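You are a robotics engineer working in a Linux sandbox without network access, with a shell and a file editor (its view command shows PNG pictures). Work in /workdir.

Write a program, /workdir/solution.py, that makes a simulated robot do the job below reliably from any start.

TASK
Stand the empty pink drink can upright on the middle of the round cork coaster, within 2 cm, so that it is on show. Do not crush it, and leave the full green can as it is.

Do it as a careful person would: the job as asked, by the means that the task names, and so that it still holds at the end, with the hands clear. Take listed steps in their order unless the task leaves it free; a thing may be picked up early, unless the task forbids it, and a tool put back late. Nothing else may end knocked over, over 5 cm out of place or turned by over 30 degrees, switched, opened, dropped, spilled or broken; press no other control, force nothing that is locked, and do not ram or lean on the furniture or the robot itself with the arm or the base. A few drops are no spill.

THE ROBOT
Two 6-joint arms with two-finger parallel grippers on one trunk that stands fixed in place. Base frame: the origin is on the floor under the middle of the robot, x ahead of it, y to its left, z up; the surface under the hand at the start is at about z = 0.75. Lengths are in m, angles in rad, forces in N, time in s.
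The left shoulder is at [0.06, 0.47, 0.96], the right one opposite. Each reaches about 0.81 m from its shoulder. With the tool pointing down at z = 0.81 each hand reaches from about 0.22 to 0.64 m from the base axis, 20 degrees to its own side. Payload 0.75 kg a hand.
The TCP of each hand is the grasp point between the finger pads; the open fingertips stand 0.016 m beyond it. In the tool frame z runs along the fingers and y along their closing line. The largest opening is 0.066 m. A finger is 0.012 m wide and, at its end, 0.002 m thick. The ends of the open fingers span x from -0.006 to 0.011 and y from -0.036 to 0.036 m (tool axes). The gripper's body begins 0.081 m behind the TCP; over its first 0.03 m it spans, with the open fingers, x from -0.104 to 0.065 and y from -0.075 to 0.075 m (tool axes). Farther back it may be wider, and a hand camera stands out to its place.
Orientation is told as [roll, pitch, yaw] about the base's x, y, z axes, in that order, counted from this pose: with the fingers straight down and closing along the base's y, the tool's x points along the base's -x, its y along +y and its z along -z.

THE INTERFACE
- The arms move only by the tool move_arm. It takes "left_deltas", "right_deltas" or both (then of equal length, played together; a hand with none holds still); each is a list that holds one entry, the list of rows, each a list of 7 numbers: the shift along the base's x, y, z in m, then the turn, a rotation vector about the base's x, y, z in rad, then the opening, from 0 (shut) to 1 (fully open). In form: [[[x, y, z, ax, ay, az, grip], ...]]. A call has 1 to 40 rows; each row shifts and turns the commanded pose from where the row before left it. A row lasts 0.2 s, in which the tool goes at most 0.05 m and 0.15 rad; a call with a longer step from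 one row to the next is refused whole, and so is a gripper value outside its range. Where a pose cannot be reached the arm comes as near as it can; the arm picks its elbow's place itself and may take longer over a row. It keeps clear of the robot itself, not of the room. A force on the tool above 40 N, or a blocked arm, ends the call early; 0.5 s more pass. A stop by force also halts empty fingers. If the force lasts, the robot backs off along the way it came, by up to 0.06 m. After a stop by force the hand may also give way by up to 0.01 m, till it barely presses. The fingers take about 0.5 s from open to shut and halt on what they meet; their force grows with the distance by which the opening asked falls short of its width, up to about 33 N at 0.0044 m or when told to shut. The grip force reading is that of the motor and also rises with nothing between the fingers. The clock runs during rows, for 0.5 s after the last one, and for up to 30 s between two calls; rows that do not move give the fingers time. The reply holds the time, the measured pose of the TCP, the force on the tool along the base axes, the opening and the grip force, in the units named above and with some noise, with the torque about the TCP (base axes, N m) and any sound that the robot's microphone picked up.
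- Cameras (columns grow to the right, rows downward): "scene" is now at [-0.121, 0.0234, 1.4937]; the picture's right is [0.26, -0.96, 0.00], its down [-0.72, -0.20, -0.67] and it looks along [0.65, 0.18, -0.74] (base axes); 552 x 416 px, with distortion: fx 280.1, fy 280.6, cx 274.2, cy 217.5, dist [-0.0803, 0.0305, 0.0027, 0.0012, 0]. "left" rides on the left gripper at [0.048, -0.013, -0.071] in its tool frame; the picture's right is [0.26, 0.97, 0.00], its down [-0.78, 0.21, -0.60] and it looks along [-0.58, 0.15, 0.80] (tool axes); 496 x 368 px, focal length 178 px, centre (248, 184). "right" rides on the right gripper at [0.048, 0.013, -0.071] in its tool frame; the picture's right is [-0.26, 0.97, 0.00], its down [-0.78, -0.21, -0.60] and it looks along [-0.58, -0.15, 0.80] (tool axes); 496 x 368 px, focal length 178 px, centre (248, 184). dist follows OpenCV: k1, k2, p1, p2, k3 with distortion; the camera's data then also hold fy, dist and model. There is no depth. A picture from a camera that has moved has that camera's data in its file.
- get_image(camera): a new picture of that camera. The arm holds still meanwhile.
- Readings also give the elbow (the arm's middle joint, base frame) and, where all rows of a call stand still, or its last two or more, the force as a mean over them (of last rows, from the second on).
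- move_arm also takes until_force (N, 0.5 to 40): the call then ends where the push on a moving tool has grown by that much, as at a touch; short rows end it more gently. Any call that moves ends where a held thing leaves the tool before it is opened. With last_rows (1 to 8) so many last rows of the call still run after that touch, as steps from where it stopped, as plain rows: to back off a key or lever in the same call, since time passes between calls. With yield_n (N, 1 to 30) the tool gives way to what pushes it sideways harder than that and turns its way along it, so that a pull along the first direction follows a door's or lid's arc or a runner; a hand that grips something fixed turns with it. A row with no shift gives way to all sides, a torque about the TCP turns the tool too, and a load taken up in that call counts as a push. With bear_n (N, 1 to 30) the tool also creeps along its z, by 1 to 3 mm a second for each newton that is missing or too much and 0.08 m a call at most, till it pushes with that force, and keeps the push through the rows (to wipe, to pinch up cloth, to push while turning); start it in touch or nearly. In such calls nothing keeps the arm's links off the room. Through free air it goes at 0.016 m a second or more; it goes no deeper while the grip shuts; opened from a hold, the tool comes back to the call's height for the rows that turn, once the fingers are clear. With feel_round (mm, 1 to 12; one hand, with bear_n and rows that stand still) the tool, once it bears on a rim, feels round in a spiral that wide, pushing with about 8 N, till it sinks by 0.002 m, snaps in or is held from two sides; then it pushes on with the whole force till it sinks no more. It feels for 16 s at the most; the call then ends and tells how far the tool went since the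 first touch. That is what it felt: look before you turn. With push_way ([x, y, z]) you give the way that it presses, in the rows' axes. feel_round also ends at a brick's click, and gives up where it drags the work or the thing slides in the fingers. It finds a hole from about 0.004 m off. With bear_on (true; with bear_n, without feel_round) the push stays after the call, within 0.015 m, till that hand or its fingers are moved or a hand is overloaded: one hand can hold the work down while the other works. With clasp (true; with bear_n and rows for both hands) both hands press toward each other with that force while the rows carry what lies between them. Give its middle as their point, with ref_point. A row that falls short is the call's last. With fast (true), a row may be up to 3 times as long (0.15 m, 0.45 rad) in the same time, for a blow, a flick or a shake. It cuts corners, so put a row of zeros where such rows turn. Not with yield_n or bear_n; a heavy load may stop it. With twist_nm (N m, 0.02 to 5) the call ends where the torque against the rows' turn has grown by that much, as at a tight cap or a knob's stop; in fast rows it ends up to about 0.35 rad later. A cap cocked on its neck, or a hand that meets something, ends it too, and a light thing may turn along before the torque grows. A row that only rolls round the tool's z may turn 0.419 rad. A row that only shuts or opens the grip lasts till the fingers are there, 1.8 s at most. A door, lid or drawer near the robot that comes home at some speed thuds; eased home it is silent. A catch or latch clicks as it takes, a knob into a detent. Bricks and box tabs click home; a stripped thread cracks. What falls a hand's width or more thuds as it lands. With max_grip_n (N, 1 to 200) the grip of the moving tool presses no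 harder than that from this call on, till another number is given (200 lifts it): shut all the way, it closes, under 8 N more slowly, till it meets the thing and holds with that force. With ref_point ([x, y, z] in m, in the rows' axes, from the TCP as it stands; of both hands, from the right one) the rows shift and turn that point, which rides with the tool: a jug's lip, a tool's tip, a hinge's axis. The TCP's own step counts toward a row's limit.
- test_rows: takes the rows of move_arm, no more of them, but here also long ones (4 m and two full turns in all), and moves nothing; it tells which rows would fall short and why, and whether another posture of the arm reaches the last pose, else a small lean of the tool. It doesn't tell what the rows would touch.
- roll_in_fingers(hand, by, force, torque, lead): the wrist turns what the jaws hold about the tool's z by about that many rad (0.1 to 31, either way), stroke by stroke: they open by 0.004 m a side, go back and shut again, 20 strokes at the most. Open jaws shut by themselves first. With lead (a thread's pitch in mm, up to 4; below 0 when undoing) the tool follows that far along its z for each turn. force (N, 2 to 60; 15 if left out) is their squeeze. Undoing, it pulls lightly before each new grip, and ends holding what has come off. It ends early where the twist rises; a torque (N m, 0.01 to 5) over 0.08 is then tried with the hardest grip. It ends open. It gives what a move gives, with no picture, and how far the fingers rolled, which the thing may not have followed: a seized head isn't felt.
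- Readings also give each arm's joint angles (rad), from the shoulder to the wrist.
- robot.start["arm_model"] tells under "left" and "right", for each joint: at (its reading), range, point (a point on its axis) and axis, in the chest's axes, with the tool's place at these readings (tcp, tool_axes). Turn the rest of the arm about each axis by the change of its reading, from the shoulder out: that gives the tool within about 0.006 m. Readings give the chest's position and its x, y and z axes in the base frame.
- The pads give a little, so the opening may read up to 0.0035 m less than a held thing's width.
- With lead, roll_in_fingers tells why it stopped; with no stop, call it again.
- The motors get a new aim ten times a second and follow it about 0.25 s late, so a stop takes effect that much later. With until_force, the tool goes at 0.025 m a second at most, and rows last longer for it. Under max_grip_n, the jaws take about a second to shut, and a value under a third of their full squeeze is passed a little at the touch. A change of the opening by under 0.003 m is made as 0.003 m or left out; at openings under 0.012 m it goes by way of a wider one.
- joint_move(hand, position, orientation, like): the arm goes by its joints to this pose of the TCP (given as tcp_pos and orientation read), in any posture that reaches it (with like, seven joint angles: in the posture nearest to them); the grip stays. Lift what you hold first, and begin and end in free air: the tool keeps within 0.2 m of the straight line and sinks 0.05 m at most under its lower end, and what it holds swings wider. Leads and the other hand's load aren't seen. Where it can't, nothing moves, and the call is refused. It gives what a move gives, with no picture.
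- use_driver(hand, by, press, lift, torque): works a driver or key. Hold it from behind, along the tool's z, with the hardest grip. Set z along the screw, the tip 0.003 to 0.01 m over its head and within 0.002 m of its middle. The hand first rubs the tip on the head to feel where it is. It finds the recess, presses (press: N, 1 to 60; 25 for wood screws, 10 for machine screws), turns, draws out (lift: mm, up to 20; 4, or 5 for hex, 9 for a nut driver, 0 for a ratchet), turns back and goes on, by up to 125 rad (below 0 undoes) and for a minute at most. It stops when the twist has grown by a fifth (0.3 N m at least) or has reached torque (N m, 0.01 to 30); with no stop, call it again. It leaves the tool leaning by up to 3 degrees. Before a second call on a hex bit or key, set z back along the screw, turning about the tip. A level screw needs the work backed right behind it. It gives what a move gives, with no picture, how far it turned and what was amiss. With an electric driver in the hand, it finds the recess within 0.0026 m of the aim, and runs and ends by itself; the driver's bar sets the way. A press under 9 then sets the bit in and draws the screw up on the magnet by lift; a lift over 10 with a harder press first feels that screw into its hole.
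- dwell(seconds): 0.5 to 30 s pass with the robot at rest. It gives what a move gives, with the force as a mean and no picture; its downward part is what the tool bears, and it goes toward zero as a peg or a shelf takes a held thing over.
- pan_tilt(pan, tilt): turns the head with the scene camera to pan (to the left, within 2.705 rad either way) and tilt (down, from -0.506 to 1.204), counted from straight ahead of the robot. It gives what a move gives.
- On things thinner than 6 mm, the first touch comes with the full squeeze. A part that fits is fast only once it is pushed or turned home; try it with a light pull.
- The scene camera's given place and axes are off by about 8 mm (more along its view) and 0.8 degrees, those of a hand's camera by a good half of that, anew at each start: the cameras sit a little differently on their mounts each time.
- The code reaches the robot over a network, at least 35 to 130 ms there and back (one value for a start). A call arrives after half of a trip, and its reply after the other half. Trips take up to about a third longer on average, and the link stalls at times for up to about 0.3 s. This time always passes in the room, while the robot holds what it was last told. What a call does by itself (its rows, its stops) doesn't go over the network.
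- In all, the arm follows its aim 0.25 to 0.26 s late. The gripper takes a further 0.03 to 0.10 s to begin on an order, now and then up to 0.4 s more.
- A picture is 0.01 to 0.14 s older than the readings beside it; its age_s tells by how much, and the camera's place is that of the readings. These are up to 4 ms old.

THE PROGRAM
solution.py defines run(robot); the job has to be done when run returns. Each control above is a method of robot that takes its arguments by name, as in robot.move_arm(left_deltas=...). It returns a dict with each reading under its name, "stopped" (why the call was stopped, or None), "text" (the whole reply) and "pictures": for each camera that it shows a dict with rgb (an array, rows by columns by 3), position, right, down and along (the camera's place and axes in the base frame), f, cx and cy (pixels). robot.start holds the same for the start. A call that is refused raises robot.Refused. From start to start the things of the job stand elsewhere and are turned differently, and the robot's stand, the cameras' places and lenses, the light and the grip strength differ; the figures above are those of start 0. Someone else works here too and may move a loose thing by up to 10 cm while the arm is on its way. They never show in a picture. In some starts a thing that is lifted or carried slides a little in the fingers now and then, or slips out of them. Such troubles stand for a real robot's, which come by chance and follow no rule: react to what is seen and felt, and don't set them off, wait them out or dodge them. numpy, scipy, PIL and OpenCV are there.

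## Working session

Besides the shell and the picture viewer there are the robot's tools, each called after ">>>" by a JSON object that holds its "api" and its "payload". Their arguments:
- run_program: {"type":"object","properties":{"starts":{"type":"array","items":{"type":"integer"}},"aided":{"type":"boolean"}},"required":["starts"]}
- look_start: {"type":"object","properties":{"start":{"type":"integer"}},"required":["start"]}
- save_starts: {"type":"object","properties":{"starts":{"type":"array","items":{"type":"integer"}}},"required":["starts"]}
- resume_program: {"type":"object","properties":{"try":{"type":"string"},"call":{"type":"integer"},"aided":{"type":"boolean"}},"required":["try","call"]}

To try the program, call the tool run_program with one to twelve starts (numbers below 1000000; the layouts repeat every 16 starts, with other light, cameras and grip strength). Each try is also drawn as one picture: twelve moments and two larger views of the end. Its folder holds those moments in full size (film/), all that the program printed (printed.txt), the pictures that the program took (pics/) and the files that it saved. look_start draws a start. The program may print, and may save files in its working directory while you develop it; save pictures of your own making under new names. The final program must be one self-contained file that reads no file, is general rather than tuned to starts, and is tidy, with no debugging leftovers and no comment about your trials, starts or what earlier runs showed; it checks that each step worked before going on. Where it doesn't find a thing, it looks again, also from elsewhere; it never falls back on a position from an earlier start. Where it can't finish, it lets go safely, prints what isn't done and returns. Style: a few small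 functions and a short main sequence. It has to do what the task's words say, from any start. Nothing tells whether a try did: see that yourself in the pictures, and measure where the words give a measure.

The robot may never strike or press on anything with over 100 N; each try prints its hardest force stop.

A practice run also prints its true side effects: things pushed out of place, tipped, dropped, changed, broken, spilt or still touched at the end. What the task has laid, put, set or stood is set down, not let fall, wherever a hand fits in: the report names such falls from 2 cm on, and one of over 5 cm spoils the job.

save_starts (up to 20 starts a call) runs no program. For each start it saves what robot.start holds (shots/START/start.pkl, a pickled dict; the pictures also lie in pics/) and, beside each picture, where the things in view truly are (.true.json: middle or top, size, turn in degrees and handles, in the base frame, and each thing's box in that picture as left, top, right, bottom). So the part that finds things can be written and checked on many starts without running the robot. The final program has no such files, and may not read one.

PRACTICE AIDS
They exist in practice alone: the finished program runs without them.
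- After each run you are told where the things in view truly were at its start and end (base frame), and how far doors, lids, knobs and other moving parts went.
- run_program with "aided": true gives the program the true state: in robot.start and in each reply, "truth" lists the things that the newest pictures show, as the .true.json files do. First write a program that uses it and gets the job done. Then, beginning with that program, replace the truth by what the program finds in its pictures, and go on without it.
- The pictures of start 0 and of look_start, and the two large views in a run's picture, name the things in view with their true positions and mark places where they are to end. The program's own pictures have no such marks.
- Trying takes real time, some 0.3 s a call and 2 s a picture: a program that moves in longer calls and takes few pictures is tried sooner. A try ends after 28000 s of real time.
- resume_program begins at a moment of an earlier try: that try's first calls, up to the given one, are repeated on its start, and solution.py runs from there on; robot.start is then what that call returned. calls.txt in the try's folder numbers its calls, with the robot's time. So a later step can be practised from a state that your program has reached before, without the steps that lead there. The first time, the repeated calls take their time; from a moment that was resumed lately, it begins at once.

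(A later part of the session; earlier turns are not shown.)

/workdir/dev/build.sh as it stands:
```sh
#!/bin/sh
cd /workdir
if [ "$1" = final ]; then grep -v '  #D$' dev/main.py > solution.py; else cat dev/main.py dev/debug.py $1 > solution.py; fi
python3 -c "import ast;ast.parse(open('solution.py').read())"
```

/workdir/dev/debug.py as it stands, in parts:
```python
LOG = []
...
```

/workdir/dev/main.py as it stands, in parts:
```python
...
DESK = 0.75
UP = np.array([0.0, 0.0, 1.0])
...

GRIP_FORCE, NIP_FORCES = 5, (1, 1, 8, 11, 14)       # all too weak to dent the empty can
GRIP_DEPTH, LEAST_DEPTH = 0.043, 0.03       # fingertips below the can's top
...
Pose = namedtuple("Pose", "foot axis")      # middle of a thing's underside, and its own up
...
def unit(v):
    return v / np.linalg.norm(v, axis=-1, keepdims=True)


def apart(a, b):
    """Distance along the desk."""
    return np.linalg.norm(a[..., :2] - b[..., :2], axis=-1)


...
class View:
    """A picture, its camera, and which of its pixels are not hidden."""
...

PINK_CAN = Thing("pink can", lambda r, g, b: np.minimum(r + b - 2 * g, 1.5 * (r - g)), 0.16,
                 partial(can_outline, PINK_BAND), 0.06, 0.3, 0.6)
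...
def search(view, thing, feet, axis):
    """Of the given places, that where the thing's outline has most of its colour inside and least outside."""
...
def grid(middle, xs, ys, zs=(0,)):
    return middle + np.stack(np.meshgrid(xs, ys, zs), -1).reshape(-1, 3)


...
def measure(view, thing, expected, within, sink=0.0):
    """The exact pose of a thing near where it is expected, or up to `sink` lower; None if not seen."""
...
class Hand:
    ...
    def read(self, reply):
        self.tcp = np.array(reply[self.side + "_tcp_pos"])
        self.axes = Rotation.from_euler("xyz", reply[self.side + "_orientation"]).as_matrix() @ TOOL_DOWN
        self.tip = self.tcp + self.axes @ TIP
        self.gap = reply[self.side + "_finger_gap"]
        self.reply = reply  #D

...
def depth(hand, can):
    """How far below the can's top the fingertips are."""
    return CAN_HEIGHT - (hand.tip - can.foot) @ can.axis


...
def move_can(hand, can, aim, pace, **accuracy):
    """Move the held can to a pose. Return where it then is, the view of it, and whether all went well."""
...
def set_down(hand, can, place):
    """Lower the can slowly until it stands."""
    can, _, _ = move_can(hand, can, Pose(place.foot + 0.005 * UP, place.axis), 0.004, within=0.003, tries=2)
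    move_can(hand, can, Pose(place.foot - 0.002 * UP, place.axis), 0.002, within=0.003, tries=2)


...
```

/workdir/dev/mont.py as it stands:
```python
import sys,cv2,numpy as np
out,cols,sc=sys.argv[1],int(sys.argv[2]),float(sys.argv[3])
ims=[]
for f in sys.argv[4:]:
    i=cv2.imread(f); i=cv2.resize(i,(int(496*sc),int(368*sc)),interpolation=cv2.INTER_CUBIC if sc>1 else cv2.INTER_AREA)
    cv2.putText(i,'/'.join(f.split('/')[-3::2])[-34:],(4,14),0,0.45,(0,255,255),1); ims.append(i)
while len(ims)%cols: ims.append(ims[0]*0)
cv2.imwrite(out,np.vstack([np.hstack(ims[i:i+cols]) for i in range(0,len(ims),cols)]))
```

>>> {"api": "run_program", "payload": {"starts": [130,132,136,138,135,137], "aided": true}}

```text
start 130: the program ran to its end; ended at 119 s after 106 calls; force stops 0; side effects: none; picture: runs/020_start130/film.png
truly, at the start (base frame, m): empty drink can middle [0.385, -0.016, 0.807], turned -168.0 degrees; coaster top [0.382, 0.246, 0.756], turned -21.0 degrees; drink can middle [0.415, -0.202, 0.807], turned -90.0 degrees; yellow pencil middle [0.592, 0.548, 0.828], turned -86.0 degrees; blue pencil middle [0.579, 0.549, 0.819], turned -86.0 degrees; pen pot middle [0.578, 0.535, 0.799], turned -90.0 degrees; coaster middle [0.382, 0.246, 0.753], turned -21.0 degrees; blue phone middle [0.572, 0.255, 0.754], turned 11.0 degrees; desk lamp middle [0.496, 0.642, 0.955], turned 85.0 degrees; pen middle [0.533, 0.0, 0.755], turned -88.0 degrees; earbud case lid middle [0.555, -0.15, 0.771], turned to -0.0 degrees (shut 0.0, open 105.0); earbud case middle [0.555, -0.15, 0.758], turned -98.0 degrees; long watch strap middle [0.577, 0.0, 0.752], turned to 0.8 degrees (shut -20.0, open 75.0); smart watch middle [0.575, 0.065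, 0.755], turned 2.0 degrees; buckle watch strap middle [0.573, 0.118, 0.752], turned to 0.9 degrees (shut -20.0, open 75.0); desk lamp plug middle [0.584, 0.726, 0.9], turned -11.0 degrees
truly, at the end (base frame, m): empty drink can middle [0.38, 0.269, 0.813], turned -136.0 degrees; coaster middle [0.381, 0.268, 0.753], turned -24.0 degrees; drink can middle [0.415, -0.202, 0.807], turned -90.0 degrees; desk lamp middle [0.496, 0.642, 0.955], turned 85.0 degrees; paint brush middle [0.567, -0.365, 0.758], turned -99.0 degrees; socket block switch middle [0.328, -0.7, 0.791], turned to 7.0 degrees (shut -7.0, open 7.0); blue pencil middle [0.579, 0.549, 0.819], turned -86.0 degrees; yellow pencil middle [0.592, 0.548, 0.828], turned -86.0 degrees; pen pot middle [0.578, 0.535, 0.799], turned -90.0 degrees; blue phone middle [0.572, 0.255, 0.754], turned 11.0 degrees; red usb stick middle [0.565, -0.226, 0.754], turned 45.0 degrees; mouse dock plug middle [0.484, -0.7, 0.805], turned -90.0 degrees; mouse dock lead middle [0.553, -0.607, 0.763]; earbud case lid middle [0.555, -0.15, 0.771], turned to -0.0 degrees (shut 0.0, open 105.0); second control key middle [0.648, -0.309, 0.776], slid to -0.0 (shut 0.0, open 0.004); earbud case middle [0.555, -0.15, 0.758], turned -98.0 degrees
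truly, parts that move: earbud case lid turns from 0 (shut) to 105 (open) degrees: -0 at the start, -0 to -0 on the way, -0 at the end; long watch strap turns from -20 (shut) to 75 (open) degrees: 0.8 at the start, 0.8 to 0.8 on the way, 0.8 at the end; buckle watch strap turns from -20 (shut) to 75 (open) degrees: 0.9 at the start, 0.9 to 0.9 on the way, 0.9 at the end; control key slides from 0 (shut) to 4 (open) mm: -0 at the start, -0 to -0 on the way, -0 at the end; desk lamp switch slides from 0 (shut) to 2 (open) mm: -0 at the start, -0 to -0 on the way, -0 at the end; second control key slides from 0 (shut) to 4 (open) mm: -0 at the start, -0 to -0 on the way, -0 at the end; socket block switch turns from -7 (shut) to 7 (open) degrees: 7 at the start, 7 to 7 on the way, 7 at the end; system key slides from 0 (shut) to 4 (open) mm: -0 at the start, -0 to -0 on the way, -0 at the end
PLAN left cost 0.17 lean/turn [-0.15  0.  ] None
SETBACK injected slip at 0.087
PLAN left cost 0.15 lean/turn [-0.15  0.  ] None
The pink can stands on the middle of the coaster.

start 132: the program ran to its end; ended at 106 s after 99 calls; force stops 0; side effects: none; picture: runs/020_start132/film.png
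truly, at the start (base frame, m): empty drink can middle [0.31, 0.147, 0.807], turned -73.0 degrees; coaster top [0.45, 0.295, 0.756], turned 93.0 degrees; drink can middle [0.415, -0.066, 0.807], turned -90.0 degrees; pen middle [0.533, 0.1, 0.755], turned -88.0 degrees; earbud case lid middle [0.555, -0.05, 0.771], turned to -0.0 degrees (shut 0.0, open 105.0); earbud case middle [0.555, -0.05, 0.758], turned -98.0 degrees; coaster middle [0.45, 0.295, 0.753], turned 93.0 degrees; long watch strap middle [0.577, 0.1, 0.752], turned to 0.8 degrees (shut -20.0, open 75.0); desk lamp middle [0.496, 0.742, 0.955], turned 85.0 degrees; smart watch middle [0.575, 0.165, 0.755], turned 2.0 degrees; buckle watch strap middle [0.573, 0.218, 0.752], turned to 0.9 degrees (shut -20.0, open 75.0); blue pencil middle [0.579, 0.649, 0.819], turned -86.0 degrees; yellow pencil middle [0.592, 0.648, 0.828], turned -86.0 degrees; pen pot middle [0.578, 0.635, 0.799], turned -90.0 degrees; system key middle [0.658, 0.029, 0.776], slid to -0.0 (shut 0.0, open 0.004); control key middle [0.659, 0.052, 0.776], slid to -0.0 (shut 0.0, open 0.004)
truly, at the end (base frame, m): empty drink can middle [0.45, 0.295, 0.813], turned -50.0 degrees; coaster top [0.45, 0.295, 0.756], turned 92.0 degrees; socket block switch middle [0.328, -0.6, 0.791], turned to 7.0 degrees (shut -7.0, open 7.0); coaster middle [0.45, 0.295, 0.753], turned 92.0 degrees; mouse dock plug middle [0.484, -0.6, 0.805], turned -90.0 degrees; mouse dock lead middle [0.553, -0.507, 0.763]; blue phone middle [0.572, 0.355, 0.754], turned 11.0 degrees; paint brush middle [0.567, -0.265, 0.758], turned -99.0 degrees; drink can middle [0.415, -0.066, 0.807], turned -90.0 degrees; desk lamp middle [0.496, 0.742, 0.955],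 turned 85.0 degrees; buckle watch strap middle [0.573, 0.218, 0.752], turned to 0.9 degrees (shut -20.0, open 75.0); pen pot middle [0.578, 0.635, 0.799], turned -90.0 degrees; smart watch middle [0.575, 0.165, 0.755], turned 2.0 degrees
truly, parts that move: earbud case lid turns from 0 (shut) to 105 (open) degrees: -0 at the start, -0 to -0 on the way, -0 at the end; long watch strap turns from -20 (shut) to 75 (open) degrees: 0.8 at the start, 0.8 to 0.8 on the way, 0.8 at the end; buckle watch strap turns from -20 (shut) to 75 (open) degrees: 0.9 at the start, 0.9 to 0.9 on the way, 0.9 at the end; system key slides from 0 (shut) to 4 (open) mm: -0 at the start, -0 to -0 on the way, -0 at the end; control key slides from 0 (shut) to 4 (open) mm: -0 at the start, -0 to -0 on the way, -0 at the end; alt key slides from 0 (shut) to 4 (open) mm: -0 at the start, -0 to -0 on the way, -0 at the end; socket block switch turns from -7 (shut) to 7 (open) degrees: 7 at the start, 7 to 7 on the way, 7 at the end; shift key slides from 0 (shut) to 4 (open) mm: -0 at the start, -0 to -0 on the way, -0 at the end
PLAN left cost 0.15 lean/turn [-0.15  0.  ] None
SETBACK injected slip at 0.116
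PLAN left cost 0.15 lean/turn [-0.15  0.  ] None
The pink can stands on the middle of the coaster.

start 136: the program ran to its end; ended at 140 s after 122 calls; force stops 0; side effects: none; picture: runs/020_start136/film.png
truly, at the start (base frame, m): empty drink can middle [0.36, 0.046, 0.807], turned -170.0 degrees; coaster top [0.472, 0.247, 0.756], turned -19.0 degrees; drink can middle [0.465, -0.155, 0.807], turned -90.0 degrees; coaster middle [0.472, 0.247, 0.753], turned -19.0 degrees; earbud case lid middle [0.605, -0.1, 0.771], turned to -0.0 degrees (shut 0.0, open 105.0); pen middle [0.583, 0.05, 0.755], turned -88.0 degrees; earbud case middle [0.605, -0.1, 0.758], turned -98.0 degrees; blue phone middle [0.622, 0.305, 0.754], turned 11.0 degrees; red usb stick middle [0.615, -0.176, 0.754], turned 45.0 degrees; long watch strap middle [0.627, 0.05, 0.752], turned to 0.8 degrees (shut -20.0, open 75.0); blue pencil middle [0.629, 0.599, 0.819], turned -86.0 degrees; yellow pencil middle [0.642, 0.598, 0.828], turned -86.0 degrees; smart watch middle [0.625, 0.115, 0.755], turned 2.0 degrees; desk lamp middle [0.546, 0.692, 0.955], turned 85.0 degrees; pen pot middle [0.628, 0.585, 0.799], turned -90.0 degrees; buckle watch strap middle [0.623, 0.168, 0.752], turned to 0.9 degrees (shut -20.0, open 75.0)
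truly, at the end (base frame, m): empty drink can middle [0.478, 0.27, 0.813], turned -155.0 degrees; coaster top [0.477, 0.271, 0.756], turned -20.0 degrees; socket block switch middle [0.378, -0.65, 0.791], turned to 7.0 degrees (shut -7.0, open 7.0); coaster middle [0.477, 0.271, 0.753], turned -20.0 degrees; drink can middle [0.465, -0.155, 0.807], turned -90.0 degrees; desk lamp middle [0.546, 0.692, 0.955], turned 85.0 degrees; mouse dock plug middle [0.534, -0.65, 0.805], turned -90.0 degrees; paint brush middle [0.617, -0.315, 0.758], turned -99.0 degrees; mouse dock lead middle [0.603, -0.557, 0.763]; blue phone middle [0.622, 0.305, 0.754], turned 11.0 degrees; blue pencil middle [0.629, 0.599, 0.819], turned -86.0 degrees; yellow pencil middle [0.642, 0.598, 0.828], turned -86.0 degrees; pen pot middle [0.628, 0.585, 0.799], turned -90.0 degrees
truly, parts that move: earbud case lid turns from 0 (shut) to 105 (open) degrees: -0 at the start, -0 to -0 on the way, -0 at the end; long watch strap turns from -20 (shut) to 75 (open) degrees: 0.8 at the start, 0.8 to 0.8 on the way, 0.8 at the end; buckle watch strap turns from -20 (shut) to 75 (open) degrees: 0.9 at the start, 0.9 to 0.9 on the way, 0.9 at the end; alt key slides from 0 (shut) to 4 (open) mm: -0 at the start, -0 to -0 on the way, -0 at the end; system key slides from 0 (shut) to 4 (open) mm: -0 at the start, -0 to -0 on the way, -0 at the end; space bar slides from 0 (shut) to 4 (open) mm: -0 at the start, -0 to -0 on the way, -0 at the end; control key slides from 0 (shut) to 4 (open) mm: -0 at the start, -0 to -0 on the way, -0 at the end; socket block switch turns from -7 (shut) to 7 (open) degrees: 7 at the start, 7 to 7 on the way, 7 at the end
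PLAN left cost 0.15 lean/turn [-0.15  0.  ] None
SETBACK the can is no longer where it was
PLAN left cost 0.15 lean/turn [-0.15  0.  ] None
SETBACK injected slip at 0.083
PLAN left cost 0.15 lean/turn [-0.15  0.  ] None
The pink can stands on the middle of the coaster.

start 138: the program ran to its end; ended at 185 s after 127 calls; force stops 0; side effects: none; picture: runs/020_start138/film.png
truly, at the start (base frame, m): empty drink can middle [0.556, -0.103, 0.807], turned 77.0 degrees; coaster top [0.43, 0.061, 0.756], turned 35.0 degrees; coaster middle [0.43, 0.061, 0.753], turned 35.0 degrees; drink can middle [0.467, -0.25, 0.807], turned -90.0 degrees; pen middle [0.633, 0.05, 0.755], turned -88.0 degrees; smart watch middle [0.675, 0.115, 0.755], turned 2.0 degrees; long watch strap middle [0.677, 0.05, 0.752], turned to 0.8 degrees (shut -20.0, open 75.0); buckle watch strap middle [0.673, 0.168, 0.752], turned to 0.9 degrees (shut -20.0, open 75.0); earbud case lid middle [0.655, -0.1, 0.771], turned to -0.0 degrees (shut 0.0, open 105.0)
truly, at the end (base frame, m): empty drink can middle [0.446, 0.043, 0.813], turned 102.0 degrees; coaster top [0.429, 0.061, 0.756], turned 35.0 degrees; drink can middle [0.467, -0.25, 0.807], turned -90.0 degrees; socket block switch middle [0.428, -0.65, 0.791], turned to 7.0 degrees (shut -7.0, open 7.0); desk lamp middle [0.596, 0.692, 0.955], turned 85.0 degrees; mouse dock plug middle [0.584, -0.65, 0.805], turned -90.0 degrees
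truly, parts that move: long watch strap turns from -20 (shut) to 75 (open) degrees: 0.8 at the start, 0.8 to 0.8 on the way, 0.8 at the end; buckle watch strap turns from -20 (shut) to 75 (open) degrees: 0.9 at the start, 0.9 to 0.9 on the way, 0.9 at the end; earbud case lid turns from 0 (shut) to 105 (open) degrees: -0 at the start, -0 to -0 on the way, -0 at the end; socket block switch turns from -7 (shut) to 7 (open) degrees: 7 at the start, 7 to 7 on the way, 7 at the end; space bar slides from 0 (shut) to 4 (open) mm: -0 at the start, -0 to -0 on the way, -0 at the end; second alt key slides from 0 (shut) to 4 (open) mm: -0 at the start, -0 to -0 on the way, -0 at the end; function key slides from 0 (shut) to 4 (open) mm: -0 at the start, -0 to -0 on the way, -0 at the end; menu key slides from 0 (shut) to 4 (open) mm: -0 at the start, -0 to -0 on the way, -0 at the end
PLAN right cost 0.45 lean/turn [-0.45  0.  ] None
SETBACK injected slip at 0.054
PLAN left cost 0.15 lean/turn [-0.15  0.  ] None
SETBACK the can is no longer where it was
PLAN left cost 0.15 lean/turn [-0.15  0.  ] None
SETBACK the can is no longer where it was
PLAN left cost 0.15 lean/turn [-0.15  0.  ] None
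SETBACK the can is no longer where it was
PLAN left cost 0.15 lean/turn [-0.15  0.  ] None
SETBACK the can is no longer where it was
PLAN left cost 0.15 lean/turn [-0.15  0.  ] None
SETBACK the can is no longer where it was
PLAN left cost 0.15 lean/turn [-0.15  0.  ] None
SETBACK the can is no longer where it was
PLAN left cost 0.15 lean/turn [-0.15  0.  ] None
SETBACK the can is no longer where it was
Not done: the can is not on the middle of the coaster

start 135: the program ran to its end; ended at 108 s after 112 calls; force stops 0; side effects: can tipped; picture: runs/020_start135/film.png
truly, at the start (base frame, m): empty drink can middle [0.382, -0.254, 0.807], turned -22.0 degrees; coaster top [0.445, -0.095, 0.756], turned 178.0 degrees; drink can middle [0.415, -0.352, 0.807], turned -90.0 degrees; coaster middle [0.445, -0.095, 0.753], turned 178.0 degrees; paint brush middle [0.567, -0.365, 0.758], turned -99.0 degrees; pen middle [0.533, 0.0, 0.755], turned -88.0 degrees; red usb stick middle [0.565, -0.226, 0.754], turned 45.0 degrees; earbud case lid middle [0.555, -0.15, 0.771], turned to -0.0 degrees (shut 0.0, open 105.0); earbud case middle [0.555, -0.15, 0.758], turned -98.0 degrees; long watch strap middle [0.577, 0.0, 0.752], turned to 0.8 degrees (shut -20.0, open 75.0); second control key middle [0.648, -0.309, 0.776], slid to -0.0 (shut 0.0, open 0.004); smart watch middle [0.575, 0.065, 0.755], turned 2.0 degrees; menu key middle [0.649, -0.285, 0.776], slid to -0.0 (shut 0.0, open 0.004); function key middle [0.65, -0.262, 0.776], slid to -0.0 (shut 0.0, open 0.004); second alt key middle [0.651, -0.238, 0.776], slid to -0.0 (shut 0.0, open 0.004); second shift key middle [0.667, -0.296, 0.776], slid to -0.0 (shut 0.0, open 0.004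)
truly, at the end (base frame, m): empty drink can middle [0.358, -0.201, 0.782], turned -56.0 degrees; coaster top [0.445, -0.095, 0.756], turned 178.0 degrees; drink can middle [0.415, -0.352, 0.807], turned -90.0 degrees; desk lamp middle [0.496, 0.642, 0.955], turned 85.0 degrees; blue pencil middle [0.579, 0.549, 0.819], turned -86.0 degrees; yellow pencil middle [0.592, 0.548, 0.828], turned -86.0 degrees; socket block switch middle [0.328, -0.7, 0.791], turned to 7.0 degrees (shut -7.0, open 7.0); paint brush middle [0.567, -0.365, 0.758], turned -99.0 degrees; pen pot middle [0.578, 0.535, 0.799], turned -90.0 degrees; desk lamp switch middle [0.435, 0.69, 0.772], slid to -0.0 (shut 0.0, open 0.002); blue phone middle [0.572, 0.255, 0.754], turned 11.0 degrees; mouse dock plug middle [0.484, -0.7, 0.805], turned -90.0 degrees; red usb stick middle [0.565, -0.226, 0.754], turned 45.0 degrees; mouse dock lead middle [0.553, -0.607, 0.763]; coaster middle [0.445, -0.095, 0.753], turned 178.0 degrees; earbud case lid middle [0.555, -0.15, 0.771], turned to -0.0 degrees (shut 0.0, open 105.0)
truly, parts that move: earbud case lid turns from 0 (shut) to 105 (open) degrees: -0 at the start, -0 to -0 on the way, -0 at the end; long watch strap turns from -20 (shut) to 75 (open) degrees: 0.8 at the start, 0.8 to 0.8 on the way, 0.8 at the end; second control key slides from 0 (shut) to 4 (open) mm: -0 at the start, -0 to -0 on the way, -0 at the end; menu key slides from 0 (shut) to 4 (open) mm: -0 at the start, -0 to -0 on the way, -0 at the end; function key slides from 0 (shut) to 4 (open) mm: -0 at the start, -0 to -0 on the way, -0 at the end; second alt key slides from 0 (shut) to 4 (open) mm: -0 at the start, -0 to -0 on the way, -0 at the end; second shift key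 slides from 0 (shut) to 4 (open) mm: -0 at the start, -0 to -0 on the way, -0 at the end; slash key slides from 0 (shut) to 4 (open) mm: -0 at the start, -0 to -0 on the way, -0 at the end
PLAN right cost 0.20 lean/turn [-0.15  0.  ] None
SETBACK injected slip at 0.078
SETBACK the can has slipped out of the fingers
SETBACK no standing pink can was found
SETBACK no standing pink can was found
SETBACK no standing pink can was found
SETBACK no standing pink can was found
SETBACK no standing pink can was found
SETBACK no standing pink can was found
SETBACK no standing pink can was found
SETBACK no standing pink can was found
Not done: no standing pink can was found

start 137: the program ran to its end; ended at 124 s after 107 calls; force stops 0; side effects: none; picture: runs/020_start137/film.png
truly, at the start (base frame, m): empty drink can middle [0.297, -0.039, 0.807], turned 92.0 degrees; coaster top [0.365, 0.201, 0.756], turned -10.0 degrees; drink can middle [0.415, -0.169, 0.807], turned -90.0 degrees; coaster middle [0.365, 0.201, 0.753], turned -10.0 degrees; earbud case lid middle [0.555, -0.15, 0.771], turned to -0.0 degrees (shut 0.0, open 105.0); pen middle [0.533, 0.0, 0.755], turned -88.0 degrees; blue phone middle [0.572, 0.255, 0.754], turned 11.0 degrees; earbud case middle [0.555, -0.15, 0.758], turned -98.0 degrees; long watch strap middle [0.577, 0.0, 0.752], turned to 0.8 degrees (shut -20.0, open 75.0); red usb stick middle [0.565, -0.226, 0.754], turned 45.0 degrees; yellow pencil middle [0.592, 0.548, 0.828], turned -86.0 degrees; blue pencil middle [0.579, 0.549, 0.819], turned -86.0 degrees; pen pot middle [0.578, 0.535, 0.799], turned -90.0 degrees; smart watch middle [0.575, 0.065, 0.755], turned 2.0 degrees; buckle watch strap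 middle [0.573, 0.118, 0.752], turned to 0.9 degrees (shut -20.0, open 75.0); desk lamp middle [0.496, 0.642, 0.955], turned 85.0 degrees
truly, at the end (base frame, m): empty drink can middle [0.367, 0.207, 0.813], turned 110.0 degrees; drink can middle [0.415, -0.169, 0.807], turned -90.0 degrees; coaster middle [0.366, 0.209, 0.753], turned -12.0 degrees; desk lamp middle [0.496, 0.642, 0.955], turned 85.0 degrees; blue pencil middle [0.579, 0.549, 0.819], turned -86.0 degrees; paint brush middle [0.567, -0.365, 0.758], turned -99.0 degrees; yellow pencil middle [0.592, 0.548, 0.828], turned -86.0 degrees; socket block switch middle [0.328, -0.7, 0.791], turned to 7.0 degrees (shut -7.0, open 7.0); pen pot middle [0.578, 0.535, 0.799], turned -90.0 degrees; blue phone middle [0.572, 0.255, 0.754], turned 11.0 degrees; red usb stick middle [0.565, -0.226, 0.754], turned 45.0 degrees; mouse dock plug middle [0.484, -0.7, 0.805], turned -90.0 degrees; mouse dock lead middle [0.553, -0.607, 0.763]; earbud case lid middle [0.555, -0.15, 0.771], turned to -0.0 degrees (shut 0.0, open 105.0); second control key middle [0.648, -0.309, 0.776], slid to -0.0 (shut 0.0, open 0.004); earbud case middle [0.555, -0.15, 0.758], turned -98.0 degrees
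truly, parts that move: earbud case lid turns from 0 (shut) to 105 (open) degrees: -0 at the start, -0 to -0 on the way, -0 at the end; long watch strap turns from -20 (shut) to 75 (open) degrees: 0.8 at the start, 0.8 to 0.8 on the way, 0.8 at the end; buckle watch strap turns from -20 (shut) to 75 (open) degrees: 0.9 at the start, 0.9 to 0.9 on the way, 0.9 at the end; alt key slides from 0 (shut) to 4 (open) mm: -0 at the start, -0 to -0 on the way, -0 at the end; system key slides from 0 (shut) to 4 (open) mm: -0 at the start, -0 to -0 on the way, -0 at the end; desk lamp switch slides from 0 (shut) to 2 (open) mm: -0 at the start, -0 to -0 on the way, -0 at the end; second control key slides from 0 (shut) to 4 (open) mm: -0 at the start, -0 to -0 on the way, -0 at the end; socket block switch turns from -7 (shut) to 7 (open) degrees: 7 at the start, 7 to 7 on the way, 7 at the end
PLAN left cost 0.15 lean/turn [-0.15  0.  ] None
SETBACK injected slip at 0.103
PLAN left cost 0.15 lean/turn [-0.15  0.  ] None
The pink can stands on the middle of the coaster.
```

```bash
cd /workdir && for s in 138 135; do echo == $s; grep -A14 -B3 injected runs/020_start$s/log.txt | cut -c1-200; done; ls runs/020_start138/pics/*.png | sed 's/.*pics.//' | tr '\n' ' '; echo; ls runs/020_start135/pics/*.png | sed 's/.*pics.//' | tr '\n' ' '
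```

```text
== 138
coaster coaster=[430.1 66.2 755.0]/[-0.8 -2.8] | coaster 1.00 1.00
held can=[465.8 23.6 773.4]/[-0.7 -3.1] off(x -0.7 y -0.2 d 40.3) aim=[464.8 24.5 774.0] gap 65.0/4.2 F[-16 -21 0] t43 TRUE[463 18 829] 1 | pink can 0.87 1.00
coaster coaster=[430.1 66.1 754.3]/[-0.4 -3.0] | coaster 0.90 1.00
SETBACK injected slip at 0.054
held can=[446.5 46.5 757.8]/[0.2 -2.0] off(x -1.5 y -0.0 d 25.4) aim=[446.5 46.5 773.3] gap 64.8/4.2 F[-16 -22 0] t52 TRUE[446 41 814] 0 | pink can 0.80 1.00
coaster coaster=None | coaster 0.66 0.90
held can=[444.0 46.2 758.3]/[-0.6 -3.2] off(x -3.1 y -0.2 d 31.2) aim=[446.5 46.5 765.3] gap 64.3/3.0 F[19 24 -2] t55 TRUE[442 40 814] 1 | pink can 0.87 1.00
held can=[446.7 45.3 762.8]/[-0.9 -2.7] off(x -3.3 y -0.3 d 30.9) aim=[446.5 46.5 758.3] gap 64.1/3.7 F[-6 -8 -3] t58 TRUE[444 40 819] 1 | pink can 0.87 1.00
NIP 1 0.0641
opened gap 65.9/0.0 F[4 5 -1] t62 TRUE[447 43 814] 1 | 
risen gap 65.9/0.0 F[18 21 -4] t64 TRUE[446 43 813] 0 | 
risen gap 65.9/0.0 F[17 20 2] t69 TRUE[446 43 813] 0 | 
survey can=[446.4 37.2 756.0] coaster=[426.8 53.3 750.0] green=[472.0 -256.0 750.0] | pink can 0.54 0.77;coaster 0.99 0.95;green 0.67
PLAN left cost 0.15 lean/turn [-0.15  0.  ] None
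straddle 0 can=None gap 65.9/0.0 F[-10 10 -1] t77 TRUE[446 43 813] 0 | cal 1.00 [-0.0 -3.7 0.8];pink can 0.21 0.83
SETBACK the can is no longer where it was
opened gap 65.9/0.0 F[-10 10 -1] t77 TRUE[446 43 813] 0 | 
risen gap 65.9/0.0 F[3 -2 -5] t80 TRUE[446 43 813] 0 | 
== 135
coaster coaster=None | coaster 0.57 0.68
held can=[417.6 -176.0 764.7]/[2.1 1.5] off(x -2.5 y -0.4 d 42.0) aim=[415.4 -175.1 765.8] gap 63.4/5.9 F[-13 -12 -1] t32 TRUE[417 -168 826] 0 | pink can 0.78 0.96
coaster coaster=None | coaster 0.63 0.73
SETBACK injected slip at 0.078
held can=None aim=[427.4 -147.7 765.8] gap 1.0/0.1 F[-15 -14 -1] t44 TRUE[358 -201 782] 90 | pink can 0.00 0.08
SETBACK the can has slipped out of the fingers
NIP 1 0.001
opened gap 66.0/0.0 F[-10 -9 0] t48 TRUE[358 -201 782] 90 | 
risen gap 66.0/0.1 F[-3 -1 -8] t51 TRUE[358 -201 782] 90 | 
risen gap 66.0/0.2 F[12 10 -2] t56 TRUE[358 -201 782] 90 | 
survey can=None coaster=[443.8 -100.7 750.0] green=[416.0 -368.0 750.0] | pink can 0.39 0.33;coaster 0.99 1.00;green 0.63
survey can=None coaster=[443.8 -100.7 750.0] green=[416.0 -368.0 750.0] | pink can 0.41 0.36
survey can=None coaster=[443.8 -100.7 750.0] green=[416.0 -368.0 750.0] | pink can 0.41 0.34
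survey can=None coaster=[443.8 -100.7 750.0] green=[416.0 -368.0 750.0] | cal 0.99 [-3.4 -2.8 4.0];pink can 0.00 0.00
survey can=None coaster=[443.8 -100.7 750.0] green=[416.0 -368.0 750.0] | cal 0.99 [4.5 1.7 3.3];pink can 0.48 0.24
SETBACK no standing pink can was found
survey can=None coaster=[443.7 -100.8 750.0] green=[416.0 -368.0 750.0] | pink can 0.39 0.39;coaster 1.00 1.00;green 0.64
survey can=None coaster=[443.7 -100.8 750.0] green=[416.0 -368.0 750.0] | pink can 0.39 0.33
000_left.png 000_right.png 000_scene.png 005_scene.png 007_right.png 010_right.png 012_right.png 016_right.png 019_right.png 021_right.png 024_right.png 027_right.png 032_right.png 036_right.png 040_right.png 042_right.png 044_right.png 047_right.png 057_right.png 061_right.png 064_right.png 078_scene.png 080_left.png 088_scene.png 090_left.png 099_scene.png 101_left.png 110_scene.png 112_left.png 121_scene.png 123_left.png 131_scene.png 133_left.png 141_scene.png 143_left.png 150_scene.png 
000_left.png 000_right.png 000_scene.png 005_scene.png 007_right.png 009_right.png 013_right.png 015_right.png 018_right.png 020_right.png 024_right.png 027_right.png 031_right.png 033_right.png 035_right.png 046_right.png 059_scene.png 061_scene.png 063_scene.png 064_left.png 065_right.png 067_scene.png 069_scene.png 071_scene.png 072_left.png 073_right.png 075_scene.png 077_scene.png 079_scene.png 080_left.png 081_right.png 083_scene.png 085_scene.png 087_scene.png 088_left.png 089_right.png 091_scene.png 093_scene.png 095_scene.png 096_left.png 097_right.png 099_scene.png 101_scene.png 103_scene.png 104_left.png 105_right.png 107_scene.png 109_scene.png 111_scene.png 112_left.png 113_right.png 115_scene.png 117_scene.png 119_scene.png 120_left.png 121_right.png 
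```

```bash
cd /workdir && A=runs/020_start138/pics; B=runs/020_start135/pics; python3 dev/mont.py dev/m.png 3 1 $A/080_left.png $A/057_right.png $A/078_scene.png $B/035_right.png $B/046_right.png $B/059_scene.png; sed -n 30,46p runs/020_start135/calls.txt; ls runs/020_start135/film
```

```text
30 31.8 s get_image
31 32.9 s move_arm
32 33.9 s move_arm
33 34.8 s move_arm
34 35.8 s move_arm
35 36.7 s move_arm
36 41.5 s move_arm
37 42.5 s move_arm
38 43.8 s move_arm
39 43.9 s get_image
40 45.0 s move_arm
41 45.9 s move_arm
42 47.3 s move_arm
43 48.2 s move_arm
44 49.8 s move_arm
45 51.2 s move_arm
46 54.9 s move_arm
00_0s.png
01_12s.png
02_29s.png
03_55s.png
04_64s.png
05_70s.png
06_76s.png
07_82s.png
08_88s.png
09_97s.png
10_103s.png
11_108s.png
```

View /workdir/dev/m.png

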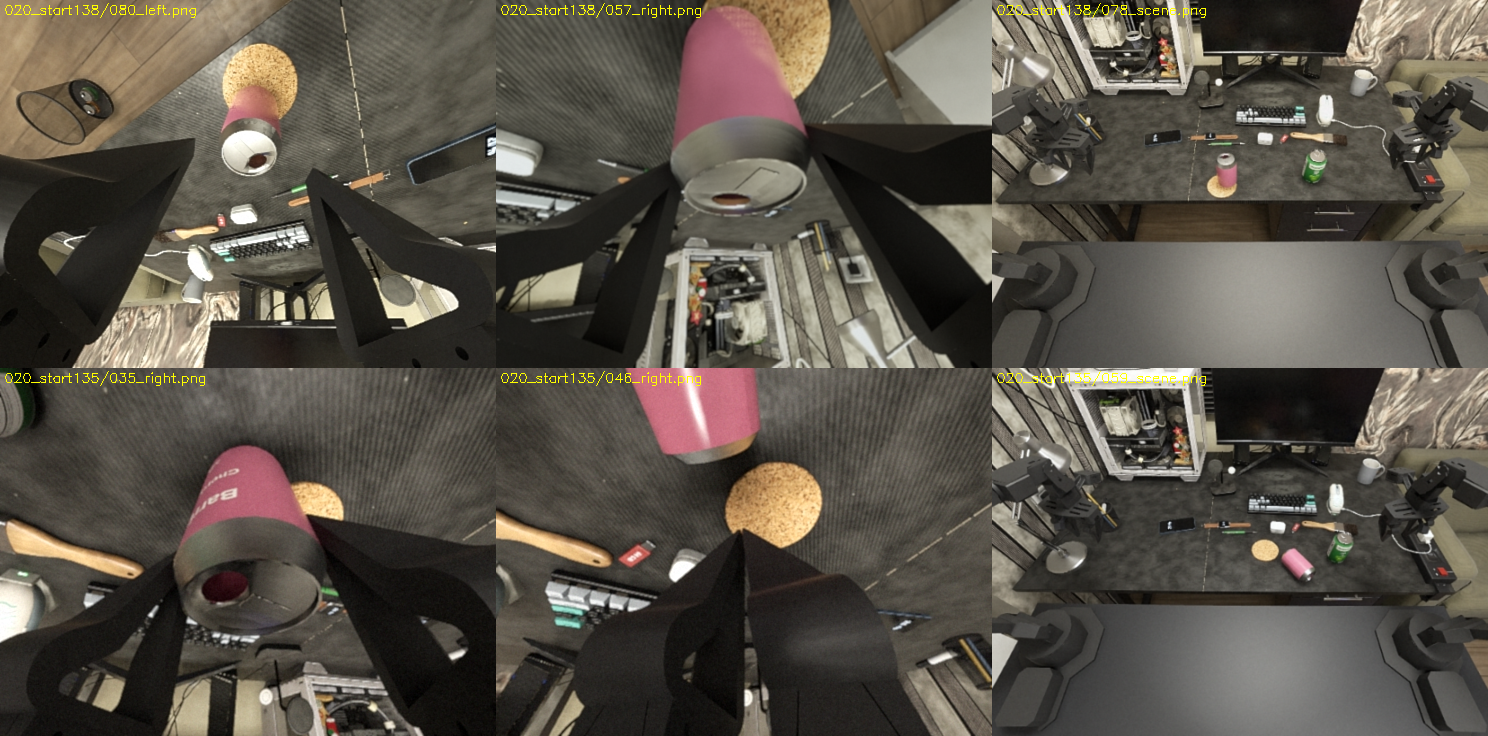

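```bash
cd /workdir && cat > dev/tpur.py <<'EOF'
import json,sys,glob,re
from PIL import Image
exec(open('dev/main.py').read()+open('dev/debug.py').read())
def pic(f):
    p=json.load(open(f[:-4]+'.json'));p['rgb']=np.array(Image.open(f).convert('RGB'));return p
PUR=(0.06,0.08,0.1,0.12,0.16)
feet=grid(DESK*UP,np.arange(0.2,0.75,0.008),np.arange(-0.6,0.6,0.008))
S=[];H=[]
for d in sorted(glob.glob('runs/01[58]_*')+glob.glob('runs/020_*')):
    if d.endswith('135'): continue
    sc=sorted(glob.glob(d+'/pics/*_scene.png'))
    for f in (sc[1],sc[-1]):
        v=View(pic(f));row=[]
        for pu in PUR:
            t=PINK_CAN._replace(purity=pu)
            foot,s,_=search(v,t,feet,UP)
            row+=[s,search(v,t,feet[apart(feet,foot)>0.12],UP)[1]]
        S.append(row)
S=np.array(S);np.set_printoptions(precision=2,suppress=True,linewidth=150)
print('scene true min',S[:,::2].min(0),'median',np.median(S[:,::2],0),'false max',S[:,1::2].max(0))
for f,e in (('runs/020_start138/pics/080_left.png',[.446,.043,.756]),('runs/018_start127/pics/058_left.png',[.424,.296,.756]),('runs/018_start127/pics/085_left.png',[.435,.339,.76]),('runs/018_start127/pics/007_left.png',[.372,.102,.75])):
    v=View(pic(f))
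    for pu in PUR:
        p=measure(v,PINK_CAN._replace(purity=pu),Pose(np.array(e),UP),0.14)
    print(LOG);LOG.clear()
EOF
time python3 dev/tpur.py
```

```text
scene true min [0.69 0.67 0.66 0.62 0.5 ] median [0.75 0.76 0.75 0.73 0.65] false max [0.19 0.19 0.18 0.17 0.16]
['pink can 0.69 0.83', 'pink can 0.62 0.83', 'pink can 0.53 0.83', 'pink can 0.41 0.83', 'pink can 0.23 0.83']
['pink can 0.65 0.86', 'pink can 0.62 0.86', 'pink can 0.57 0.86', 'pink can 0.50 0.86', 'pink can 0.42 0.86']
['pink can 0.66 0.91', 'pink can 0.63 0.91', 'pink can 0.52 0.91', 'pink can 0.44 0.91', 'pink can 0.40 0.91']
['pink can 0.64 0.88', 'pink can 0.64 0.88', 'pink can 0.64 0.88', 'pink can 0.65 0.88', 'pink can 0.58 0.88']
real	1m19.405s
user	1m15.281s
sys	0m4.250s
```

```bash
cd /workdir && python3 - <<'EOF'
s=open('dev/main.py').read()
def rep(a,b):
    global s
    assert s.count(a)==1,a
    s=s.replace(a,b)
rep('''1.5 * (r - g)), 0.16,''','''1.5 * (r - g)), 0.07,''')
rep('''    """Lower the can slowly until it stands."""
    can, _, _ = move_can(hand, can, Pose(place.foot + 0.005 * UP, place.axis), 0.004, within=0.003, tries=2)
    move_can(hand, can, Pose(place.foot - 0.002 * UP, place.axis), 0.002, within=0.003, tries=2)
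''','''    """Lower the can slowly until it is seen to be down, or is pushed up in the fingers."""
    for height in (0.005, -0.002, -0.003):
        before = depth(hand, can)
        can, _, _ = move_can(hand, can, Pose(place.foot + height * UP, place.axis), 0.003, within=0.003, tries=2)
        if height < 0 and (can.foot[2] < place.foot[2] + 0.002 or depth(hand, can) > before + 0.002):
            break
''')
open('dev/main.py','w').write(s)
EOF
python3 dev/report.py 20 20 | cut -c1-150; grep -h -E '^(straddle [345]|shut)' runs/020_start13[0258]/log.txt | cut -c1-130; echo; grep -A14 -B1 injected runs/020_start136/log.txt | cut -c1-180
```

```text
020_start130 plans 2 straddle 12 held 16 cNone 4 nip ['1', '1'] mingap 64.4 maxtilt 5 maxF 30 scene (1.5 2.4) ['injected slip at 0.087']
020_start132 plans 2 straddle 12 held 13 cNone 0 nip ['1', '1'] mingap 63.2 maxtilt 4 maxF 18 scene (1.0 0.9) ['injected slip at 0.116']
020_start135 plans 1 straddle 6 held 5 cNone 4 nip ['1'] mingap 1.0 maxtilt 90 maxF 21 scene None ['injected slip at 0.078', 'the can has slipped out 
020_start136 plans 3 straddle 15 held 13 cNone 0 nip ['1', '1', '1', '8'] mingap 64.0 maxtilt 3 maxF 23 scene (3.2 -0.1) ['the can is no longer where 
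020_start137 plans 2 straddle 12 held 15 cNone 6 nip ['1', '1'] mingap 63.4 maxtilt 2 maxF 23 scene (3.4 -1.7) ['injected slip at 0.103']
020_start138 plans 8 straddle 14 held 9 cNone 2 nip ['1'] mingap 64.1 maxtilt 2 maxF 31 scene (19.7 -16.0) ['injected slip at 0.054', 'the can is no l
straddle 3 can=[390.5 -9.7 750.7]/[-1.3 -2.0] off(x -2.0 y -0.5 d 7.2) gap 66.1/0.1 F[8 -13 5] t18 TRUE[385 -16 807] 0 | cal 0.99 
straddle 4 can=[390.6 -9.8 749.4]/[-1.2 -2.1] off(x 0.8 y -0.4 d 11.6) gap 66.1/0.1 F[3 -6 6] t20 TRUE[385 -16 807] 0 | cal 0.99 [
straddle 5 can=[391.9 -9.8 747.5]/[-1.2 -2.1] off(x -0.9 y -0.1 d 40.2) gap 66.1/0.1 F[5 -6 6] t23 TRUE[387 -15 807] 0 | cal 1.00 
shut can=[392.0 -9.7 747.7]/[-1.2 -2.1] off(x -1.0 y 0.1 d 42.3) gap 65.0/4.3 F[7 -9 6] t25 TRUE[387 -15 807] 0 | pink can 0.70 0.
straddle 3 can=[389.7 189.4 750.3]/[-0.4 -2.5] off(x 0.1 y -1.5 d 2.6) gap 66.1/0.0 F[0 -1 5] t82 TRUE[386 182 807] 0 | cal 1.00 [
straddle 4 can=[390.6 189.0 749.1]/[-0.5 -2.1] off(x -0.7 y -0.1 d 18.3) gap 66.1/0.0 F[3 -4 6] t85 TRUE[387 183 807] 0 | cal 1.00
straddle 5 can=[391.0 188.5 748.6]/[-0.4 -2.2] off(x -1.2 y -0.2 d 41.8) gap 66.1/0.1 F[3 -3 6] t87 TRUE[388 184 807] 0 | cal 1.00
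shut can=[391.8 189.2 748.3]/[-0.4 -2.2] off(x -1.4 y -0.0 d 41.9) gap 64.4/3.9 F[2 -2 7] t90 TRUE[389 185 807] 0 | pink can 0.55 
straddle 3 can=[312.7 138.7 753.5]/[-1.7 1.7] off(x -2.5 y 1.0 d 4.5) gap 66.1/0.0 F[-8 9 1] t18 TRUE[310 147 807] 0 | cal 0.99 [-
straddle 4 can=[312.0 138.5 752.2]/[-1.4 1.6] off(x 4.4 y -0.2 d 15.9) gap 66.1/0.1 F[2 -3 6] t20 TRUE[310 147 808] 0 | cal 1.00 [
straddle 5 can=[312.0 140.0 750.3]/[-1.7 1.3] off(x 1.6 y -0.2 d 41.4) gap 66.1/0.0 F[1 -3 6] t22 TRUE[311 148 807] 0 | cal 1.00 [
shut can=[312.2 140.3 749.4]/[-1.5 1.2] off(x 1.2 y 0.1 d 40.9) gap 64.4/5.0 F[2 -3 5] t24 TRUE[311 148 807] 0 | pink can 0.72 0.9
straddle 3 can=[397.3 224.5 751.9]/[-1.9 0.5] off(x -0.1 y -0.4 d 1.3) gap 66.1/0.1 F[2 -3 6] t69 TRUE[393 230 807] 0 | cal 1.00 [
straddle 4 can=[396.9 224.3 751.5]/[-1.9 0.6] off(x 0.4 y -0.6 d 20.2) gap 66.1/0.2 F[2 -2 6] t71 TRUE[393 230 807] 0 | cal 1.00 [
straddle 5 can=[397.0 225.3 750.8]/[-1.8 0.8] off(x 1.7 y -0.1 d 41.6) gap 66.1/0.0 F[3 -1 6] t73 TRUE[394 231 807] 0 | cal 1.00 [
shut can=[397.3 225.6 748.8]/[-1.7 0.5] off(x 1.0 y 0.2 d 40.0) gap 63.2/6.2 F[-2 3 5] t76 TRUE[394 231 807] 0 | pink can 0.66 0.9
straddle 3 can=[378.6 -262.6 749.6]/[2.3 1.6] off(x -2.0 y -0.2 d 2.2) gap 66.0/0.0 F[3 3 7] t16 TRUE[382 -254 807] 0 | cal 0.96 [
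straddle 4 can=[379.9 -262.3 748.7]/[2.1 1.7] off(x -1.7 y -0.2 d 18.6) gap 66.0/0.0 F[3 2 6] t18 TRUE[382 -254 807] 0 | cal 0.99 
straddle 5 can=[381.3 -262.0 748.4]/[1.8 1.7] off(x -1.0 y -0.5 d 42.3) gap 66.0/0.1 F[3 3 7] t20 TRUE[382 -254 807] 0 | cal 0.94 
shut can=[381.2 -261.5 746.8]/[2.1 1.7] off(x -1.6 y -0.3 d 41.9) gap 63.4/6.3 F[0 0 5] t23 TRUE[382 -254 807] 0 | pink can 0.87 0
straddle 3 can=[557.3 -98.3 752.6]/[-0.0 -2.2] off(x 0.0 y 2.4 d 3.8) gap 65.9/0.1 F[6 3 5] t18 TRUE[556 -103 807] 0 | cal 0.96 [-
straddle 3 can=[557.6 -98.7 752.8]/[-0.2 -2.3] off(x -0.8 y -0.8 d 7.7) gap 65.9/0.1 F[13 7 3] t20 TRUE[556 -103 807] 0 | cal 0.96
straddle 4 can=[557.3 -98.8 752.6]/[0.1 -2.4] off(x 2.3 y -1.1 d 10.6) gap 65.9/0.0 F[6 4 6] t22 TRUE[556 -103 807] 0 | cal 0.93 [
straddle 5 can=[557.2 -97.7 753.2]/[-0.8 -2.8] off(x 1.0 y 0.1 d 39.8) gap 65.9/0.1 F[1 1 6] t25 TRUE[555 -101 807] 0 | cal 0.93 [
shut can=[557.2 -98.0 752.4]/[-0.8 -2.8] off(x 0.1 y 0.1 d 40.8) gap 65.0/4.5 F[-14 -11 4] t27 TRUE[554 -101 808] 0 | pink can 0.9

coaster coaster=[468.0 241.4 746.7]/[-0.2 2.0] | coaster 1.00 0.96
SETBACK injected slip at 0.083
held can=[455.6 187.2 751.6]/[0.6 3.0] off(x 0.6 y 0.0 d 25.8) aim=[455.6 189.9 765.7] gap 64.4/4.7 F[15 -12 0] t63 TRUE[456 194 808] 1 | pink can 0.52 0.89
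coaster coaster=[473.1 264.0 747.1]/[-0.1 1.8] | coaster 1.00 1.00
held can=[457.1 189.4 751.8]/[0.4 2.6] off(x 0.6 y 0.0 d 25.8) aim=[455.6 187.2 752.1] gap 64.4/4.6 F[12 -8 0] t64 TRUE[458 196 808] 0 | pink can 0.59 0.89
held can=[458.0 185.7 750.8]/[-0.2 2.6] off(x 0.6 y -0.0 d 25.9) aim=[455.6 187.2 745.1] gap 64.4/5.0 F[-3 1 0] t68 TRUE[458 192 808] 0 | pink can 0.57 0.90
NIP 1 0.0644
opened gap 66.0/0.2 F[-4 3 0] t72 TRUE[458 192 807] 0 | 
risen gap 66.0/0.0 F[0 1 -8] t75 TRUE[458 192 807] 0 | 
risen gap 66.0/0.1 F[9 -7 -2] t79 TRUE[458 192 807] 0 | 
survey can=[472.0 191.3 750.0] coaster=[489.0 271.3 750.0] green=[488.0 -168.0 750.0] | pink can 0.72 0.77;coaster 0.95 1.00;green 0.51
PLAN left cost 0.15 lean/turn [-0.15  0.  ] None
straddle 0 can=[456.6 182.4 756.1]/[-0.3 2.8] off(x -35.3 y -10.4 d -61.0) gap 66.0/0.0 F[-13 9 -2] t86 TRUE[458 192 807] 0 | cal 1.00 [-0.1 -2.1 -5.7];pink can 0.43 0.84
straddle 1 can=[456.3 183.4 754.5]/[-0.2 2.5] off(x -4.7 y -0.0 d -33.8) gap 66.0/0.1 F[-13 9 -1] t88 TRUE[458 192 807] 0 | cal 1.00 [-0.1 -2.1 -5.7];pink can 0.40 0.88
straddle 2 can=[456.9 183.7 753.5]/[-0.2 2.6] off(x 1.5 y 0.8 d -12.5) gap 66.0/0.1 F[4 -2 5] t91 TRUE[458 192 807] 0 | cal 0.99 [-0.1 -2.1 -5.7];pink can 0.44 0.83
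straddle 3 can=[457.0 185.0 753.0]/[-0.2 2.4] off(x -0.1 y -0.2 d 2.4) gap 66.0/0.1 F[4 -1 6] t94 TRUE[458 192 807] 0 | cal 0.99 [-0.1 -2.1 -5.7];pink can 0.47 0.83
```

```bash
cd /workdir && grep -B3 -A3 'NIP 8' runs/020_start136/log.txt | cut -c1-170; grep -h -B1 '^NIP 1' runs/018*/log.txt runs/019*/log.txt runs/020*/log.txt | grep -o -E 'gap [0-9.]+/[0-9.]+' | sort | uniq -c | tr '\n' ';'
```

```text
held can=[479.6 266.0 755.4]/[-0.5 2.4] off(x -1.3 y 0.4 d 43.5) aim=[478.0 265.9 753.0] gap 64.2/3.8 F[-12 6 4] t116 TRUE[478 271 813] 0 | pink can 0.54 0.82
NIP 1 0.0642
NIP 1 0.064
NIP 8 0.064
opened gap 66.0/0.0 F[2 0 6] t129 TRUE[478 270 813] 0 | 
risen gap 66.0/0.0 F[-2 0 -10] t132 TRUE[478 270 813] 0 | 
risen gap 66.0/0.0 F[17 -9 0] t136 TRUE[478 270 813] 0 | 
      1 gap 63.2/5.9;      1 gap 63.4/5.2;      1 gap 63.4/5.3;      1 gap 63.4/5.4;      1 gap 63.5/5.5;      1 gap 63.5/5.6;      1 gap 63.5/5.8;      1 gap 63.7/4.6;      1 gap 63.7/4.9;      1 gap 64.1/3.7;      1 gap 64.1/3.9;      1 gap 64.1/6.5;      1 gap 64.2/3.2;      1 gap 64.2/3.8;      1 gap 64.3/3.6;      1 gap 64.3/4.0;      1 gap 64.3/4.4;      2 gap 64.4/5.0;      1 gap 64.5/3.2;      1 gap 64.5/6.3;      1 gap 64.6/3.8;      1 gap 64.6/4.0;      1 gap 64.7/4.3;      1 gap 64.7/4.4;      1 gap 64.8/4.5;      1 gap 65.0/4.4;      1 gap 65.0/5.2;      1 gap 65.2/5.0;
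```

```bash
cd /workdir && sed -i 's/GRIP_FORCE, NIP_FORCES = 5, (1, 1, 8, 11, 14)       # all/GRIP_FORCE, NIP_FORCES = 5, (1, 7, 1, 10, 1, 13, 1)     # all/' dev/main.py && grep -n NIP_FORCES dev/main.py && cat > dev/exp9.py <<'EOF'

# inject: the first time, the can is set down half on the coaster's edge
_carry=carry
STATE={'done':False}
def carry(hand,can,attitude,coaster,spot,green):
    if not STATE['done']:
        STATE['done']=True
        d=0.055+0.02*((hand.robot.start['left_tcp_pos'][0]*7919)%1)
        spot=Pose(coaster.foot+d*unit((can.foot-coaster.foot)*[1,1,0]),UP)
        print('SETBACK injected edge %.3f'%d)
    return _carry(hand,can,attitude,coaster,spot,green)
EOF
dev/build.sh dev/exp9.py
```

```text
37:GRIP_FORCE, NIP_FORCES = 5, (1, 7, 1, 10, 1, 13, 1)     # all too weak to dent the empty can
298:        for force in NIP_FORCES:
```

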